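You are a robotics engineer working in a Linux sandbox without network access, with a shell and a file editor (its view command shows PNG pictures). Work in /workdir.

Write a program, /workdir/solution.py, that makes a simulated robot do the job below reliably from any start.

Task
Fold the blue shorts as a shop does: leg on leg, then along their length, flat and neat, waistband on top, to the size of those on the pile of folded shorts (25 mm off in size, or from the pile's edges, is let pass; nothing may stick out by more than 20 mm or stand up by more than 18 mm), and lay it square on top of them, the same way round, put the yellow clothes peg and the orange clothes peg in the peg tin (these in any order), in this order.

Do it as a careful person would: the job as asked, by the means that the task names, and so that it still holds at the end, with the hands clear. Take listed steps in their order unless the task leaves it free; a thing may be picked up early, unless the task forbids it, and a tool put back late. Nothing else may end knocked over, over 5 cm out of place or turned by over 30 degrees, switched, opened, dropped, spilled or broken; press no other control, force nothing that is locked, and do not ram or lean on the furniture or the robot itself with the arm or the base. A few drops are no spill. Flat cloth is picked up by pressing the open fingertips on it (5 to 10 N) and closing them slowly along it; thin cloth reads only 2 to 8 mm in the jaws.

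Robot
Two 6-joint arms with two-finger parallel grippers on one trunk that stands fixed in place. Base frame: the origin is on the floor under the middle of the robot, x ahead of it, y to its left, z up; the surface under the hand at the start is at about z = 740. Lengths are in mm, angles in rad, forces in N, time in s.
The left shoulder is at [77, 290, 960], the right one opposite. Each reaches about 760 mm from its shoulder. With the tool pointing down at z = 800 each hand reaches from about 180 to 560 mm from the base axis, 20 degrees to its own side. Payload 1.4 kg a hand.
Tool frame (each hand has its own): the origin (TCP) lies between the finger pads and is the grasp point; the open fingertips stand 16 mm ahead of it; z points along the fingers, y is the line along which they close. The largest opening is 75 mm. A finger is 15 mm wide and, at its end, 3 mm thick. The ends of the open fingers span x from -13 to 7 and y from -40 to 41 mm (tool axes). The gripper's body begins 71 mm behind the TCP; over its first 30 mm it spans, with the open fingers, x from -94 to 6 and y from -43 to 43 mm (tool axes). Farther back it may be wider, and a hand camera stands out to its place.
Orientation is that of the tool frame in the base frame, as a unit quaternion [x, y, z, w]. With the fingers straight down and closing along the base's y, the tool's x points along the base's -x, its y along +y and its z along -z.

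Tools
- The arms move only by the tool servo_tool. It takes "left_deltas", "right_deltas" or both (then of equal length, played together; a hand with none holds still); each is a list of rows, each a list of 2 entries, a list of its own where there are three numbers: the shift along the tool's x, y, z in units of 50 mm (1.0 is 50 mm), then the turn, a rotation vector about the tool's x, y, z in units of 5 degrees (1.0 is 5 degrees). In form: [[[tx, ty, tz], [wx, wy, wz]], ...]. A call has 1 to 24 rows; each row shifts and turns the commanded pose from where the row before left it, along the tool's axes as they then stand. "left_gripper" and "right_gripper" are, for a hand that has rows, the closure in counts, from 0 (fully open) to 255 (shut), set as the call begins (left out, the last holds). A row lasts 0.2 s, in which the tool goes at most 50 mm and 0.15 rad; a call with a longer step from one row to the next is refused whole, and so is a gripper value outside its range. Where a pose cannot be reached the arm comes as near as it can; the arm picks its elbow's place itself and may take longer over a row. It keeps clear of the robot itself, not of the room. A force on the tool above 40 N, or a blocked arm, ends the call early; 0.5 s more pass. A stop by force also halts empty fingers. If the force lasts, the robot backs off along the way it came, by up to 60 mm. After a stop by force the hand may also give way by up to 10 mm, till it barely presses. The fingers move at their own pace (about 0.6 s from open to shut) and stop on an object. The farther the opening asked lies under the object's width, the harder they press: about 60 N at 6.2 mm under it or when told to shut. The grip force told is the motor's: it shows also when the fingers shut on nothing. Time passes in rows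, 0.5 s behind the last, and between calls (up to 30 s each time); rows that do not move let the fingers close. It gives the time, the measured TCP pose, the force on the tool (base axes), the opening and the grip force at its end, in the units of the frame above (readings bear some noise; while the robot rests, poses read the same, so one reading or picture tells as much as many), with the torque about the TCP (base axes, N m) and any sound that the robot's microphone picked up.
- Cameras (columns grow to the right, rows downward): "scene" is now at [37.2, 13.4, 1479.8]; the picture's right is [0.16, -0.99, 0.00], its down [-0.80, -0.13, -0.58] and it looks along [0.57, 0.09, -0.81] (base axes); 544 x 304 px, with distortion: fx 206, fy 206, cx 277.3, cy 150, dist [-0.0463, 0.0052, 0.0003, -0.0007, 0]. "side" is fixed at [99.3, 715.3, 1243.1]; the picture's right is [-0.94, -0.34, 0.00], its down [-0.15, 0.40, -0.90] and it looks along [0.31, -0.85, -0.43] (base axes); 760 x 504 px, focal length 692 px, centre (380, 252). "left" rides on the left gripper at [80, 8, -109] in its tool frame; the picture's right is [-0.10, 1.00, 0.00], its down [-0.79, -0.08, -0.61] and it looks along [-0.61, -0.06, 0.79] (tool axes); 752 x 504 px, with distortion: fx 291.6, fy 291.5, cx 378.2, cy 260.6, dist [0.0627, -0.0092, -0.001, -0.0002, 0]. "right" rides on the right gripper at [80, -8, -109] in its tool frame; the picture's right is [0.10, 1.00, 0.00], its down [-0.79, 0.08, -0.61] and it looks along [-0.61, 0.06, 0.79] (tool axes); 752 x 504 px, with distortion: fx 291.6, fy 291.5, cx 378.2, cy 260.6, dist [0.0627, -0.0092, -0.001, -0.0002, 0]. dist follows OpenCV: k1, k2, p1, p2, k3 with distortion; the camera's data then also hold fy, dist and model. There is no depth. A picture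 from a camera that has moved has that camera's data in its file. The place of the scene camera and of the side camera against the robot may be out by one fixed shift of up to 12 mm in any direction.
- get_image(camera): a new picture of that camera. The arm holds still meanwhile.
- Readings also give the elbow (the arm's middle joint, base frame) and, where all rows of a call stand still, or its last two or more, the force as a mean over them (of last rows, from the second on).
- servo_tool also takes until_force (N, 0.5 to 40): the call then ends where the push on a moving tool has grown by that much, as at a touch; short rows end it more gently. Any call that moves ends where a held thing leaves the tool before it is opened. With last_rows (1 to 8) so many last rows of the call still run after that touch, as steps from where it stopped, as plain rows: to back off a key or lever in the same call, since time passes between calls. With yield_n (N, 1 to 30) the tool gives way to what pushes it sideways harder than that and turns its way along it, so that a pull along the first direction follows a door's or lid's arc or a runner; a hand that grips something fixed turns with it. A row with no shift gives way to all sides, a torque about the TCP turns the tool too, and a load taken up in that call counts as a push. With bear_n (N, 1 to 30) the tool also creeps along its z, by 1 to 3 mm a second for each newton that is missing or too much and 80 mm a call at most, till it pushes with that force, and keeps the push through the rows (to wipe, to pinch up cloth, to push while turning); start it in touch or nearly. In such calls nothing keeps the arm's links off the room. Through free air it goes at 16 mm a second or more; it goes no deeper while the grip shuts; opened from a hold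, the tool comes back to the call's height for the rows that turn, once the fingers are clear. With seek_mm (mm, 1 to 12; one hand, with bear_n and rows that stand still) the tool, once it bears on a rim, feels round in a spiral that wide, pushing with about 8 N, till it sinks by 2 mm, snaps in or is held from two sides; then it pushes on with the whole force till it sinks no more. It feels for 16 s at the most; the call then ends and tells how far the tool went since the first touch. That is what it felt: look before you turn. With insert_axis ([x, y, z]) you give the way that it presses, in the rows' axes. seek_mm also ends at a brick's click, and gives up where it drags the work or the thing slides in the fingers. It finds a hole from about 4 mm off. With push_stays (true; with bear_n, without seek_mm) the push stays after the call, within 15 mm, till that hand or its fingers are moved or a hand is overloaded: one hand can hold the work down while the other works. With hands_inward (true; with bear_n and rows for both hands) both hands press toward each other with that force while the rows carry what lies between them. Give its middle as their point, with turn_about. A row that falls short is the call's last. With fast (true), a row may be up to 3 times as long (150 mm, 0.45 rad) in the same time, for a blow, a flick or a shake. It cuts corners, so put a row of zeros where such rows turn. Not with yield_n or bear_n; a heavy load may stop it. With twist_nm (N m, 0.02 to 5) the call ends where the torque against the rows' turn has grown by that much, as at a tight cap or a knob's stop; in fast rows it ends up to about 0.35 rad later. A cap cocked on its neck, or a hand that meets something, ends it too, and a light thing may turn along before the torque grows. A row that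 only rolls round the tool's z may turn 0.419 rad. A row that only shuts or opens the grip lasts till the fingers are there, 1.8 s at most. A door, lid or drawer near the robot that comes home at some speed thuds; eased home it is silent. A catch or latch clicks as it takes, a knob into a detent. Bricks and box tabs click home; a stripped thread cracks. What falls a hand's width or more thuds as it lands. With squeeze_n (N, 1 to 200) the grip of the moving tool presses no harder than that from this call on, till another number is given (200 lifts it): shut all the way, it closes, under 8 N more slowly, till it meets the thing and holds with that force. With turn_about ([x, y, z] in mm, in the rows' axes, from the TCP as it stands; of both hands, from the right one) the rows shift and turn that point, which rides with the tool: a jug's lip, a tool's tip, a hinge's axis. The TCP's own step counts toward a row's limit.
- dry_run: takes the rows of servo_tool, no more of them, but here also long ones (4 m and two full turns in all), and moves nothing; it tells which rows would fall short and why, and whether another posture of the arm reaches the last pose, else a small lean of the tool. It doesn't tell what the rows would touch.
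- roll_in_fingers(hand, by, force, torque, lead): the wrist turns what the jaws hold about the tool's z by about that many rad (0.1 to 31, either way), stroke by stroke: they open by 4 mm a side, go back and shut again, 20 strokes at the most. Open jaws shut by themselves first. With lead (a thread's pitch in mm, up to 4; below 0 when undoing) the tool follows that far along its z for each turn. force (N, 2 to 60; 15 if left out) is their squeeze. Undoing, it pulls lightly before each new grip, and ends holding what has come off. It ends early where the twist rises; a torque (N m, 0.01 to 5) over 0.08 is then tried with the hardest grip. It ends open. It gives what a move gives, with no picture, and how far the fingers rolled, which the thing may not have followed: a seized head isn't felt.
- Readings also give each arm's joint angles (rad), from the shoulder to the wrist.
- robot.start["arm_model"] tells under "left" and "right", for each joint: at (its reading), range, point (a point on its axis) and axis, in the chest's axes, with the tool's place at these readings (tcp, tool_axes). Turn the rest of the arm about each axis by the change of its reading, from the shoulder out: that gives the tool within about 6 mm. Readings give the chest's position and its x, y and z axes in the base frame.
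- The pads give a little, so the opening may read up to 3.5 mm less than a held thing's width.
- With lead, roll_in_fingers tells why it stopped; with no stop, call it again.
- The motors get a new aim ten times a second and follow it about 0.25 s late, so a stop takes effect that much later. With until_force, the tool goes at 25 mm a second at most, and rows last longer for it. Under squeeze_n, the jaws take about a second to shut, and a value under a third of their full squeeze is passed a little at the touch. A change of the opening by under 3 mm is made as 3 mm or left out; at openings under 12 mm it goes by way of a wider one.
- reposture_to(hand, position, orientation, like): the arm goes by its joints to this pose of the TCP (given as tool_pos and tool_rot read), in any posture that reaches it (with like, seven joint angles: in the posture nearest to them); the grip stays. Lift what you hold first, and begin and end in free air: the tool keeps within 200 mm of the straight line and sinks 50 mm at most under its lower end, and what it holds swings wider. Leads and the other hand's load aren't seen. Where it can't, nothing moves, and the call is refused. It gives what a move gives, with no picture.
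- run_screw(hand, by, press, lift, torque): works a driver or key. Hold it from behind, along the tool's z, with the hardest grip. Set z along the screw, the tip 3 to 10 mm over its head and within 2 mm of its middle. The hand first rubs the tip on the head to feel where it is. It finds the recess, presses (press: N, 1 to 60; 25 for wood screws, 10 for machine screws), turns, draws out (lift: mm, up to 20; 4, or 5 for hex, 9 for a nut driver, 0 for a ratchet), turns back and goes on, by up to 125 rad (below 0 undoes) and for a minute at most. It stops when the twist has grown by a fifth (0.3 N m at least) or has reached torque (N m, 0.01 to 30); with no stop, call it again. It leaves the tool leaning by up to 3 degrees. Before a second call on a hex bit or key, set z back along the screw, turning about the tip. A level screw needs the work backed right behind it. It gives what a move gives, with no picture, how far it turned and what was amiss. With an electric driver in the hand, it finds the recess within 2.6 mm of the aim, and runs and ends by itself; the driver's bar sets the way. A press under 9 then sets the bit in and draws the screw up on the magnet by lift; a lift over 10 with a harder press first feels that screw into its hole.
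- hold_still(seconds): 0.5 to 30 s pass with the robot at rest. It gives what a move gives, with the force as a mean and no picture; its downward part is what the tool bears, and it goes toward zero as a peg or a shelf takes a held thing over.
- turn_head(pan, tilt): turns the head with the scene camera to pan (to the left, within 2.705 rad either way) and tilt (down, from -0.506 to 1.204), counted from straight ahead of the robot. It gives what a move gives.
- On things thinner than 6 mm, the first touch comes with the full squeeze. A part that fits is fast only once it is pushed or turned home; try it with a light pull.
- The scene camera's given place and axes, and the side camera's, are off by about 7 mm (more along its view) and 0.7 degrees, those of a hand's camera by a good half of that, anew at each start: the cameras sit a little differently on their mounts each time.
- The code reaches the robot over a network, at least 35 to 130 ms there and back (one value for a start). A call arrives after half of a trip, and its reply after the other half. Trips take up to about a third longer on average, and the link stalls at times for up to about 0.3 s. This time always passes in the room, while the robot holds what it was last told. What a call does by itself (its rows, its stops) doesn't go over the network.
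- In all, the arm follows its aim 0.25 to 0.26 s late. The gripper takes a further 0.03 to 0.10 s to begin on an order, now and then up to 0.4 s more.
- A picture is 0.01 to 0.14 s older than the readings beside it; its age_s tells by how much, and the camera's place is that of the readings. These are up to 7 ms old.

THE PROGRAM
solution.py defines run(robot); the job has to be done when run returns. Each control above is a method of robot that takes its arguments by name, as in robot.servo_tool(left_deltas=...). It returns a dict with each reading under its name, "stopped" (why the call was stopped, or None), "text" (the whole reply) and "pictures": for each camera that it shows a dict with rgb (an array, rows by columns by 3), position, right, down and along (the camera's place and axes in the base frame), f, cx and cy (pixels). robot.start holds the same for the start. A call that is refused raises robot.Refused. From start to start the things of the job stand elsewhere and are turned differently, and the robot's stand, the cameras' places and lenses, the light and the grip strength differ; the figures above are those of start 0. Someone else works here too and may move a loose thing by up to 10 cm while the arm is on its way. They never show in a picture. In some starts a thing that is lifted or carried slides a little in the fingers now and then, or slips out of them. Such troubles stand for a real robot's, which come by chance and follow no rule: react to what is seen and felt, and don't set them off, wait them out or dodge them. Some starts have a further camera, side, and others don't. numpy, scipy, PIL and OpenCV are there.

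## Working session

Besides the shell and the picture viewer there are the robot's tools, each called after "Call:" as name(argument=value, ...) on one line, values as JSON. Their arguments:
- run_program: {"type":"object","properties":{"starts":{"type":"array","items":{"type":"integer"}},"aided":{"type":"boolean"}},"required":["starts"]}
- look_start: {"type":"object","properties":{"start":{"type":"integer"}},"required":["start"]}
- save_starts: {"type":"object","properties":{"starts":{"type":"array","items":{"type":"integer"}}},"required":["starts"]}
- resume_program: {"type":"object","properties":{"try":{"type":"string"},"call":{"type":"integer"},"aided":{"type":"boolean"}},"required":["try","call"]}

Start 0 reads:
time_s: 0.0
left_tool_pos: [308.3, 132.5, 1004.1]
left_tool_rot: [0.008, 1.0, 0.002, 0.007]
left_wrist_force: [-1.0, 0.2, -0.6]
left_torque: [-0.01, -0.03, -0.03]
left_grip_width: 75.0
left_gripper_force: 0.0
left_joint angles: [0.527, 0.244, 0.0, 1.452, 1.435, 1.581, 0.511]
left_elbow: [133.1, 258.0, 1215.9]
right_tool_pos: [350.8, -179.2, 950.5]
right_tool_rot: [-0.004, 1.0, 0.004, 0.0]
right_wrist_force: [0.2, -0.2, -0.4]
right_torque: [0.01, -0.01, -0.02]
right_grip_width: 75.0
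right_gripper_force: 0.0
right_joint angles: [0.346, 0.325, 0.0, 1.564, 1.251, 1.566, 0.335]
right_elbow: [158.0, -265.0, 1210.2]
chest position: [0.1, -0.1, 959.9]
chest axes: [[1.0, -0.0004, 0.0], [0.0004, 1.0, 0.0], [0.0, 0.0, 1.0]]
head pan, tilt: [0.161, 0.951]
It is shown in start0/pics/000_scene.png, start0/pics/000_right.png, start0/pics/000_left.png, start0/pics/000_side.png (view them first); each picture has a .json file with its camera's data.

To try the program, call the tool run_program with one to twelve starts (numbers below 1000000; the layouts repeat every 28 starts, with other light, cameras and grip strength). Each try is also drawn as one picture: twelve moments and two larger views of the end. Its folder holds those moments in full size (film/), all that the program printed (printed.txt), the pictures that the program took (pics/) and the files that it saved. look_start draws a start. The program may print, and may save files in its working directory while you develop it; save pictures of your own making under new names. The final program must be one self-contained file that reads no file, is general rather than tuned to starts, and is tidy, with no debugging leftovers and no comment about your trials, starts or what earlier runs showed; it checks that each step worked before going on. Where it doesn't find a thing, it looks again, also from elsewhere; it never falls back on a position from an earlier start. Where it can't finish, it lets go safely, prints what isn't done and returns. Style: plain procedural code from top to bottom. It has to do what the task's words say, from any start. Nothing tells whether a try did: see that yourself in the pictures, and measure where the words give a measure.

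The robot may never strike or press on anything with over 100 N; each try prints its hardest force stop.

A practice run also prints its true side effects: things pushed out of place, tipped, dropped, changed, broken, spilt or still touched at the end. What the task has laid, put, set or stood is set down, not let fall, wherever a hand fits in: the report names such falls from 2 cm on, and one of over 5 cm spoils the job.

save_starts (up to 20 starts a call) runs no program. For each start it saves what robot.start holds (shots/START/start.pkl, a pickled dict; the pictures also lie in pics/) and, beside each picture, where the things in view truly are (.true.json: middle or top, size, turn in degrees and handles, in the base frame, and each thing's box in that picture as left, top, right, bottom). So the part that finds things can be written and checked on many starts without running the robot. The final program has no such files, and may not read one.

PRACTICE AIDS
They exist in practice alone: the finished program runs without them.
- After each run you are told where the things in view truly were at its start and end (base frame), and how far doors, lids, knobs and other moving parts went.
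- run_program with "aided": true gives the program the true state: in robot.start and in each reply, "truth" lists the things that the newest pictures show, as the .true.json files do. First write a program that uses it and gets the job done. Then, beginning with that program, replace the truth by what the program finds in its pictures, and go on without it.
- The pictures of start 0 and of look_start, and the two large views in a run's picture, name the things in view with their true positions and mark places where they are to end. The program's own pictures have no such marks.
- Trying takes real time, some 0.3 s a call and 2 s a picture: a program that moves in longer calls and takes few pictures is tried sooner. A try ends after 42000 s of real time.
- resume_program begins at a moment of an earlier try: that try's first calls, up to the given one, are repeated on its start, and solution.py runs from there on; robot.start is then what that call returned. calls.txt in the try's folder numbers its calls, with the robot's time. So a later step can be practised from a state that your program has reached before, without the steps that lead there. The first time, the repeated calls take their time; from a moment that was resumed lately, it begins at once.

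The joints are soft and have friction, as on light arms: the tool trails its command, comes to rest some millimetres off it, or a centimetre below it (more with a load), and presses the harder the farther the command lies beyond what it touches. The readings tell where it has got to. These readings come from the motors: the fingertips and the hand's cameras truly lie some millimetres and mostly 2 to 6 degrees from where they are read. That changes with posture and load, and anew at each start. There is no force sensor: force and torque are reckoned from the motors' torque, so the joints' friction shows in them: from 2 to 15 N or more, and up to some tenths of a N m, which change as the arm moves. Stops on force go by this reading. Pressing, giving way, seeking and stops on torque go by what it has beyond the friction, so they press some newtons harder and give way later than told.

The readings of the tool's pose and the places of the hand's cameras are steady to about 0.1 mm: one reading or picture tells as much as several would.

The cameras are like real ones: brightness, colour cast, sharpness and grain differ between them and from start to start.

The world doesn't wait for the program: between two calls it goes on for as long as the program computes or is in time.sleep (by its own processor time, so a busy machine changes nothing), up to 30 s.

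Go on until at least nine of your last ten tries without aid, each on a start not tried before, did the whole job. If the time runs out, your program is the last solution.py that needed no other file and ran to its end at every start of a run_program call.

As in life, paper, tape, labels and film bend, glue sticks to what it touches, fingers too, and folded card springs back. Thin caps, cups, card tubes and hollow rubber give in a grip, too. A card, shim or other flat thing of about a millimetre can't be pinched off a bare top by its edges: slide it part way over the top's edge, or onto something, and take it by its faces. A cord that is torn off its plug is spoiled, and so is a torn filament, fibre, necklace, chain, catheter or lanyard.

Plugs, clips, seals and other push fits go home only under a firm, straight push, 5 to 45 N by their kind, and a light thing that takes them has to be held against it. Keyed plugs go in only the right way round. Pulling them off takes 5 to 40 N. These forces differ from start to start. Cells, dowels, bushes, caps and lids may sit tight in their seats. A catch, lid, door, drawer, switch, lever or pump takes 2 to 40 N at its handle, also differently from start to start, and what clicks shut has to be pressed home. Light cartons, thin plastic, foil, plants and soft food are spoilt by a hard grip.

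```bash
cd /workdir; ls -laR . | head -50; cat start0/pics/*.json; nproc; free -g; python3 -V; pip list 2>/dev/null | head -50
```

```text
.:
total 16
drwxr-xr-x  4 agent agent 4096 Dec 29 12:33 .
drwxr-xr-x 22 root  root  4096 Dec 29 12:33 ..
drwxr-xr-x  2 agent agent 4096 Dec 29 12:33 pics
drwxr-xr-x  3 agent agent 4096 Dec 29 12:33 start0

./pics:
total 8
drwxr-xr-x 2 agent agent 4096 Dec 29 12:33 .
drwxr-xr-x 4 agent agent 4096 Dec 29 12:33 ..

./start0:
total 12
drwxr-xr-x 3 agent agent 4096 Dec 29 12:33 .
drwxr-xr-x 4 agent agent 4096 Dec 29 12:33 ..
drwxr-xr-x 2 agent agent 4096 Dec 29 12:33 pics

./start0/pics:
total 1784
drwxr-xr-x 2 agent agent   4096 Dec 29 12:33 .
drwxr-xr-x 3 agent agent   4096 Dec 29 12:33 ..
-rw-r--r-- 1 agent agent    275 Jan  1  1970 000_left.json
-rw-r--r-- 1 agent agent 470880 Jan  1  1970 000_left.png
-rw-r--r-- 1 agent agent    276 Jan  1  1970 000_right.json
-rw-r--r-- 1 agent agent 508081 Jan  1  1970 000_right.png
-rw-r--r-- 1 agent agent    273 Jan  1  1970 000_scene.json
-rw-r--r-- 1 agent agent 224160 Jan  1  1970 000_scene.png
-rw-r--r-- 1 agent agent    196 Jan  1  1970 000_side.json
-rw-r--r-- 1 agent agent 592621 Jan  1  1970 000_side.png
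{"position": [226.3, 141.9, 1111.9], "right": [0.114, 0.9935, 0.0051], "down": [0.7774, -0.0924, 0.6222], "along": [0.6187, -0.0669, -0.7829], "f": 291.6, "cx": 378.2, "cy": 260.6, "fy": 291.5, "dist": [0.0627, -0.0092, -0.001, -0.0002, 0], "model": "radial", "age_s": 0.046}{"position": [270.9, -189.7, 1059.5], "right": [-0.1064, 0.9944, 0.0068], "down": [0.7861, 0.0799, 0.6128], "along": [0.6088, 0.0705, -0.7902], "f": 291.6, "cx": 378.2, "cy": 260.6, "fy": 291.5, "dist": [0.0627, -0.0092, -0.001, -0.0002, 0], "model": "radial", "age_s": 0.048}{"position": [37.2, 13.4, 1479.8], "right": [0.1591, -0.9873, 0.0], "down": [-0.8041, -0.1296, -0.5803], "along": [0.5729, 0.0923, -0.8144], "f": 206.0, "cx": 277.3, "cy": 150.0, "fy": 206.0, "dist": [-0.0463, 0.0052, 0.0003, -0.0007, 0], "model": "radial", "age_s": 0.021}{"position": [99.3, 715.3, 1243.1], "right": [-0.9404, -0.3401, 0.0], "down": [-0.1457, 0.4027, -0.9037], "along": [0.3074, -0.8498, -0.4283], "f": 692.4, "cx": 380.0, "cy": 252.0, "age_s": 0.114}2
               total        used        free      shared  buff/cache   available
Mem:               3           0           3           0           0           3
Swap:              0           0           0
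Python 3.13.15
```

View /workdir/start0/pics/000_scene.png

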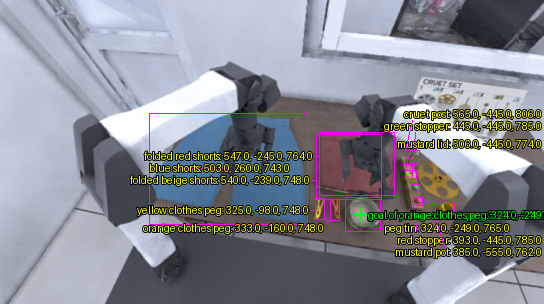

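View /workdir/start0/pics/000_right.png

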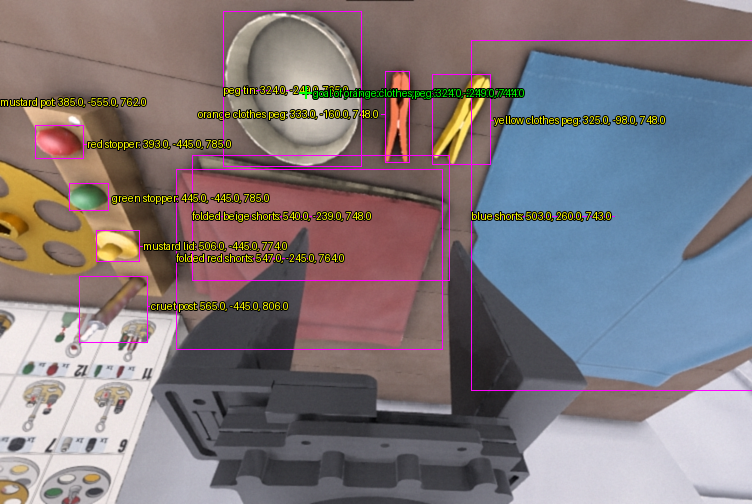

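View /workdir/start0/pics/000_left.png

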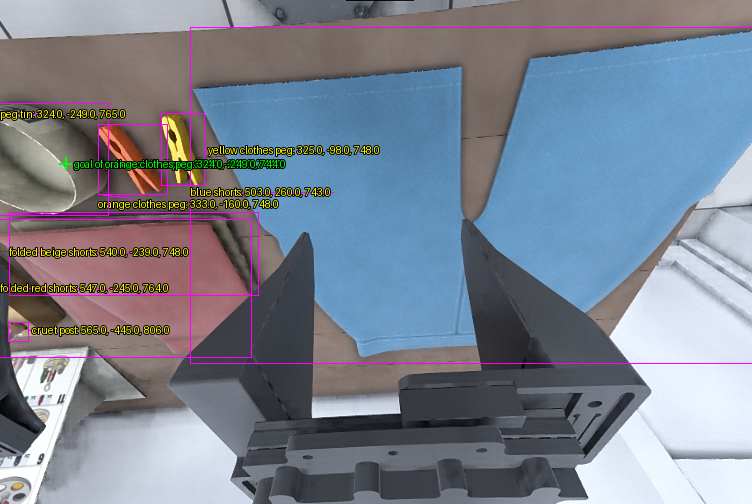

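View /workdir/start0/pics/000_side.png

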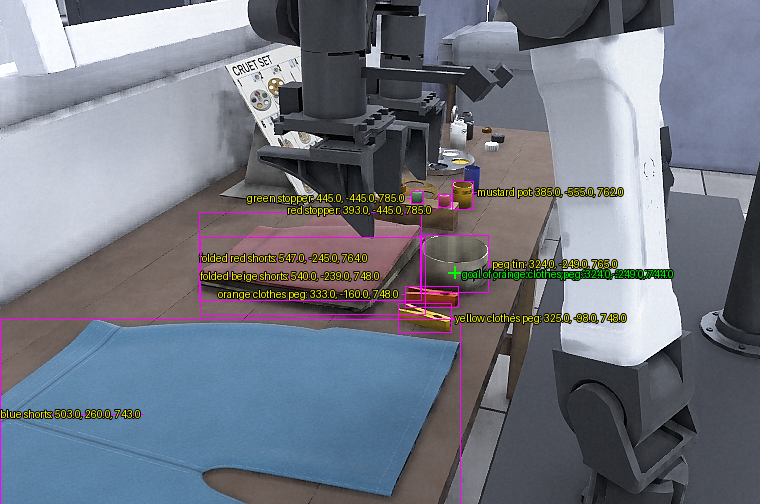

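Call:
save_starts(starts=[0,1,2,3,4,5,6,7,8,9,10,11,12,13,14,15,16,17,18,19])

```text
shots/0: start.pkl, pics/000_scene.true.json, pics/000_right.true.json, pics/000_left.true.json, pics/000_side.true.json
shots/1: start.pkl, pics/000_scene.true.json, pics/000_right.true.json, pics/000_left.true.json, pics/000_side.true.json
shots/2: start.pkl, pics/000_scene.true.json, pics/000_right.true.json, pics/000_left.true.json, pics/000_side.true.json
shots/3: start.pkl, pics/000_scene.true.json, pics/000_right.true.json, pics/000_left.true.json, pics/000_side.true.json
shots/4: start.pkl, pics/000_scene.true.json, pics/000_right.true.json, pics/000_left.true.json, pics/000_side.true.json
shots/5: start.pkl, pics/000_scene.true.json, pics/000_right.true.json, pics/000_left.true.json, pics/000_side.true.json
shots/6: start.pkl, pics/000_scene.true.json, pics/000_right.true.json, pics/000_left.true.json, pics/000_side.true.json
shots/7: start.pkl, pics/000_scene.true.json, pics/000_right.true.json, pics/000_left.true.json, pics/000_side.true.json
shots/8: start.pkl, pics/000_scene.true.json, pics/000_right.true.json, pics/000_left.true.json, pics/000_side.true.json
shots/9: start.pkl, pics/000_scene.true.json, pics/000_right.true.json, pics/000_left.true.json, pics/000_side.true.json
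shots/10: start.pkl, pics/000_scene.true.json, pics/000_right.true.json, pics/000_left.true.json, pics/000_side.true.json
shots/11: start.pkl, pics/000_scene.true.json, pics/000_right.true.json, pics/000_left.true.json, pics/000_side.true.json
shots/12: start.pkl, pics/000_scene.true.json, pics/000_right.true.json, pics/000_left.true.json, pics/000_side.true.json
shots/13: start.pkl, pics/000_scene.true.json, pics/000_right.true.json, pics/000_left.true.json, pics/000_side.true.json
shots/14: start.pkl, pics/000_scene.true.json, pics/000_right.true.json, pics/000_left.true.json, pics/000_side.true.json
shots/15: start.pkl, pics/000_scene.true.json, pics/000_right.true.json, pics/000_left.true.json, pics/000_side.true.json
shots/16: start.pkl, pics/000_scene.true.json, pics/000_right.true.json, pics/000_left.true.json, pics/000_side.true.json
shots/17: start.pkl, pics/000_scene.true.json, pics/000_right.true.json, pics/000_left.true.json, pics/000_side.true.json
shots/18: start.pkl, pics/000_scene.true.json, pics/000_right.true.json, pics/000_left.true.json, pics/000_side.true.json
shots/19: start.pkl, pics/000_scene.true.json, pics/000_right.true.json, pics/000_left.true.json, pics/000_side.true.json
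```

```bash
cd /workdir; python3 -c "
import numpy, scipy, cv2, PIL
print(numpy.__version__, scipy.__version__, cv2.__version__, PIL.__version__)
try:
    import matplotlib; print(matplotlib.__version__)
except Exception as e: print(e)
"; ls -R shots | head -40
```

```text
2.3.5 1.16.1 4.12.0 12.3.0
No module named 'matplotlib'
shots:
0
1
10
11
12
13
14
15
16
17
18
19
2
3
4
5
6
7
8
9

shots/0:
pics
start.pkl

shots/0/pics:
000_left.json
000_left.png
000_left.true.json
000_right.json
000_right.png
000_right.true.json
000_scene.json
000_scene.png
000_scene.true.json
000_side.json
000_side.png
000_side.true.json
```

```bash
cd /workdir; python3 -c "
import pickle, json
s=pickle.load(open('shots/0/start.pkl','rb'))
for k,v in s.items():
    if k=='pictures':
        for c,p in v.items(): print(c,{a:(b if a!='rgb' else b.shape) for a,b in p.items()})
    else: print(k, ':', v)
"; cat shots/0/pics/000_scene.true.json
```

```text
stopped : None
text : time_s: 0.0
left_tool_pos: [308.3, 132.5, 1004.1]
left_tool_rot: [0.008, 1.0, 0.002, 0.007]
left_wrist_force: [-1.0, 0.2, -0.6]
left_torque: [-0.01, -0.03, -0.03]
left_grip_width: 75.0
left_gripper_force: 0.0
left_joint angles: [0.527, 0.244, 0.0, 1.452, 1.435, 1.581, 0.511]
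left_elbow: [133.1, 258.0, 1215.9]
right_tool_pos: [350.8, -179.2, 950.5]
right_tool_rot: [-0.004, 1.0, 0.004, 0.0]
right_wrist_force: [0.2, -0.2, -0.4]
right_torque: [0.01, -0.01, -0.02]
right_grip_width: 75.0
right_gripper_force: 0.0
right_joint angles: [0.346, 0.325, 0.0, 1.564, 1.251, 1.566, 0.335]
right_elbow: [158.0, -265.0, 1210.2]
chest position: [0.1, -0.1, 959.9]
chest axes: [[1.0, -0.0004, 0.0], [0.0004, 1.0, 0.0], [0.0, 0.0, 1.0]]
head pan, tilt: [0.161, 0.951]
time_s : 0.0
left_tool_pos : [308.3, 132.5, 1004.1]
left_tool_rot : [0.008, 1.0, 0.002, 0.007]
left_wrist_force : [-1.0, 0.2, -0.6]
left_torque : [-0.01, -0.03, -0.03]
left_grip_width : 75.0
left_gripper_force : 0.0
left_joint angles : [0.527, 0.244, 0.0, 1.452, 1.435, 1.581, 0.511]
left_elbow : [133.1, 258.0, 1215.9]
right_tool_pos : [350.8, -179.2, 950.5]
right_tool_rot : [-0.004, 1.0, 0.004, 0.0]
right_wrist_force : [0.2, -0.2, -0.4]
right_torque : [0.01, -0.01, -0.02]
right_grip_width : 75.0
right_gripper_force : 0.0
right_joint angles : [0.346, 0.325, 0.0, 1.564, 1.251, 1.566, 0.335]
right_elbow : [158.0, -265.0, 1210.2]
chest position : [0.1, -0.1, 959.9]
chest axes : [[1.0, -0.0004, 0.0], [0.0004, 1.0, 0.0], [0.0, 0.0, 1.0]]
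head pan, tilt : [0.161, 0.951]
scene {'position': array([  37.2,   13.4, 1479.8]), 'right': array([ 0.1591, -0.9873,  0.    ]), 'down': array([-0.8041, -0.1296, -0.5803]), 'along': array([ 0.5729,  0.0923, -0.8144]), 'f': 206.0, 'cx': 277.3, 'cy': 150.0, 'fy': 206.0, 'dist': array([-0.0463,  0.0052,  0.0003, -0.0007,  0.    ]), 'model': 'radial', 'age_s': 0.021, 'rgb': (304, 544, 3)}
right {'position': array([ 270.9, -189.7, 1059.5]), 'right': array([-0.1064,  0.9944,  0.0068]), 'down': array([0.7861, 0.0799, 0.6128]), 'along': array([ 0.6088,  0.0705, -0.7902]), 'f': 291.6, 'cx': 378.2, 'cy': 260.6, 'fy': 291.5, 'dist': array([ 0.0627, -0.0092, -0.001 , -0.0002,  0.    ]), 'model': 'radial', 'age_s': 0.048, 'rgb': (504, 752, 3)}
left {'position': array([ 226.3,  141.9, 1111.9]), 'right': array([0.114 , 0.9935, 0.0051]), 'down': array([ 0.7774, -0.0924,  0.6222]), 'along': array([ 0.6187, -0.0669, -0.7829]), 'f': 291.6, 'cx': 378.2, 'cy': 260.6, 'fy': 291.5, 'dist': array([ 0.0627, -0.0092, -0.001 , -0.0002,  0.    ]), 'model': 'radial', 'age_s': 0.046, 'rgb': (504, 752, 3)}
side {'position': array([  99.3,  715.3, 1243.1]), 'right': array([-0.9404, -0.3401,  0.    ]), 'down': array([-0.1457,  0.4027, -0.9037]), 'along': array([ 0.3074, -0.8498, -0.4283]), 'f': 692.4, 'cx': 380.0, 'cy': 252.0, 'age_s': 0.114, 'rgb': (504, 760, 3)}
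arm_model : {'left': {'at': [0.52691, 0.24487, 0.0, 1.45159, 1.43501, 1.58074, 0.51138], 'range': [[-2.58309, 3.01942], [-1.53589, 2.05949], [0.0, 0.0], [0.03491, 3.05433], [-1.53589, 1.53589], [0.03491, 3.10669], [-2.05949, 2.05949]], 'point': [[60.0, 300.0, -40.9], [77.3, 289.9, 0.0], [77.3, 289.9, 0.0], [132.6, 257.7, 256.1], [349.2, 131.7, 284.9], [384.0, 111.5, 211.3], [350.4, 131.5, 175.6]], 'axis': [[0.0, 0.0, -1.0], [0.5028, 0.8644, 0.0], [0.0, 0.0, 0.0], [0.5028, 0.8644, 0.0], [0.5028, 0.8644, 0.0], [0.8644, -0.5028, 0.01], [-0.0136, -0.0036, 0.9999]], 'slides': [False, False, False, False, False, False, False], 'tcp': [308.1, 132.7, 44.0], 'tool_axes': [[-0.9998, 0.0155, -0.0135], [0.0154, 0.9999, 0.0038], [0.0136, 0.0036, -0.9999]]}, 'right': {'at': [0.34488, 0.32411, 0.0, 1.56434, 1.2507, 1.56469, 0.3351], 'range': [[-2.58309, 3.01942], [-1.53589, 2.05949], [0.0, 0.0], [0.03491, 3.05433], [-1.53589, 1.53589], [0.03491, 3.10669], [-2.05949, 2.05949]], 'point': [[60.0, -300.0, -40.9], [78.8, -293.2, 0.0], [78.8, -293.2, 0.0], [157.9, -264.8, 250.3], [394.6, -179.7, 230.8], [431.9, -166.3, 156.9], [394.8, -179.5, 121.5]], 'axis': [[0.0, 0.0, 1.0], [-0.3382, 0.9411, 0.0], [0.0, 0.0, 0.0], [-0.3382, 0.9411, 0.0], [-0.3382, 0.9411, 0.0], [-0.9411, -0.3382, -0.0025], [0.0004, 0.0066, -1.0]], 'slides': [False, False, False, False, False, False, False], 'tcp': [350.8, -179.1, -9.5], 'tool_axes': [[-1.0, -0.0099, -0.0004], [-0.0099, 0.9999, 0.0065], [0.0004, 0.0066, -1.0]]}}
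{"time_s": 0.0, "things": [{"name": "blue shorts", "centre": [503.0, 260.0, 743.0], "corners": [[265.0, -57.0, 746.0], [744.0, 65.0, 750.0], [745.0, 458.0, 747.0], [265.0, 577.0, 746.0]], "top_z": 757.0, "own_corners": [[265.0, -57.0, 746.0], [265.0, 577.0, 746.0], [745.0, 458.0, 747.0], [744.0, 65.0, 750.0]], "lies_open": 1.0, "neck": [745.0, 260.0, 743.0], "box": [149, 113, 307, 224]}, {"name": "yellow clothes peg", "centre": [325.0, -98.0, 748.0], "size": [76.0, 23.0, 17.0], "yaw": -11.0, "tilt": 0, "foot_top_z": [740.0, 757.0], "box": [315, 198, 324, 219]}, {"name": "peg tin", "top": [324.0, -249.0, 744.0], "size": [74.0, 74.0], "yaw": -90.0}, {"name": "orange clothes peg", "centre": [333.0, -160.0, 748.0], "size": [76.0, 23.0, 17.0], "yaw": 8.0, "tilt": 0, "foot_top_z": [740.0, 757.0], "box": [330, 199, 339, 220]}, {"name": "peg tin", "centre": [324.0, -249.0, 765.0], "size": [104.0, 104.0, 50.0], "yaw": -90.0, "tilt": 0, "foot_top_z": [740.0, 790.0], "box": [345, 197, 380, 231]}, {"name": "folded red shorts", "centre": [547.0, -245.0, 764.0], "size": [317.0, 278.0, 16.0], "yaw": -89.0, "tilt": 0, "foot_top_z": [756.0, 772.0], "box": [319, 132, 394, 195]}, {"name": "folded beige shorts", "centre": [540.0, -239.0, 748.0], "size": [317.0, 278.0, 16.0], "yaw": -91.0, "tilt": 0, "foot_top_z": [740.0, 756.0], "box": [316, 134, 381, 199]}, {"name": "red stopper", "centre": [393.0, -445.0, 785.0], "size": [22.0, 22.0, 31.0], "yaw": -90.0, "tilt": 0, "foot_top_z": [770.0, 801.0], "box": [413, 197, 422, 205]}, {"name": "green stopper", "centre": [445.0, -445.0, 785.0], "size": [22.0, 22.0, 31.0], "yaw": -90.0, "tilt": 0, "foot_top_z": [770.0, 801.0], "box": [411, 184, 419, 191]}, {"name": "mustard lid", "centre": [506.0, -445.0, 774.0], "size": [38.0, 38.0, 60.0], "yaw": -90.0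, "tilt": 2, "foot_top_z": [743.0, 805.0], "box": [405, 170, 416, 179]}, {"name": "cruet post", "centre": [565.0, -445.0, 806.0], "size": [16.0, 16.0, 124.0], "yaw": -90.0, "tilt": 0, "foot_top_z": [744.0, 868.0], "box": [405, 150, 419, 164]}, {"name": "mustard pot", "centre": [385.0, -555.0, 762.0], "size": [40.0, 40.0, 44.0], "yaw": -90.0, "tilt": 0, "foot_top_z": [740.0, 784.0], "box": [435, 203, 454, 217]}]}
```

Call:
save_starts(starts=[20,21,22,23,24,25,26,27,28,29,30,31])

```text
shots/20: start.pkl, pics/000_scene.true.json, pics/000_right.true.json, pics/000_left.true.json, pics/000_side.true.json
shots/21: start.pkl, pics/000_scene.true.json, pics/000_right.true.json, pics/000_left.true.json, pics/000_side.true.json
shots/22: start.pkl, pics/000_scene.true.json, pics/000_right.true.json, pics/000_left.true.json, pics/000_side.true.json
shots/23: start.pkl, pics/000_scene.true.json, pics/000_right.true.json, pics/000_left.true.json, pics/000_side.true.json
shots/24: start.pkl, pics/000_scene.true.json, pics/000_right.true.json, pics/000_left.true.json, pics/000_side.true.json
shots/25: start.pkl, pics/000_scene.true.json, pics/000_right.true.json, pics/000_left.true.json, pics/000_side.true.json
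shots/26: start.pkl, pics/000_scene.true.json, pics/000_right.true.json, pics/000_left.true.json, pics/000_side.true.json
shots/27: start.pkl, pics/000_scene.true.json, pics/000_right.true.json, pics/000_left.true.json, pics/000_side.true.json
shots/28: start.pkl, pics/000_scene.true.json, pics/000_right.true.json, pics/000_left.true.json, pics/000_side.true.json
shots/29: start.pkl, pics/000_scene.true.json, pics/000_right.true.json, pics/000_left.true.json, pics/000_side.true.json
shots/30: start.pkl, pics/000_scene.true.json, pics/000_right.true.json, pics/000_left.true.json, pics/000_side.true.json
shots/31: start.pkl, pics/000_scene.true.json, pics/000_right.true.json, pics/000_left.true.json, pics/000_side.true.json
```

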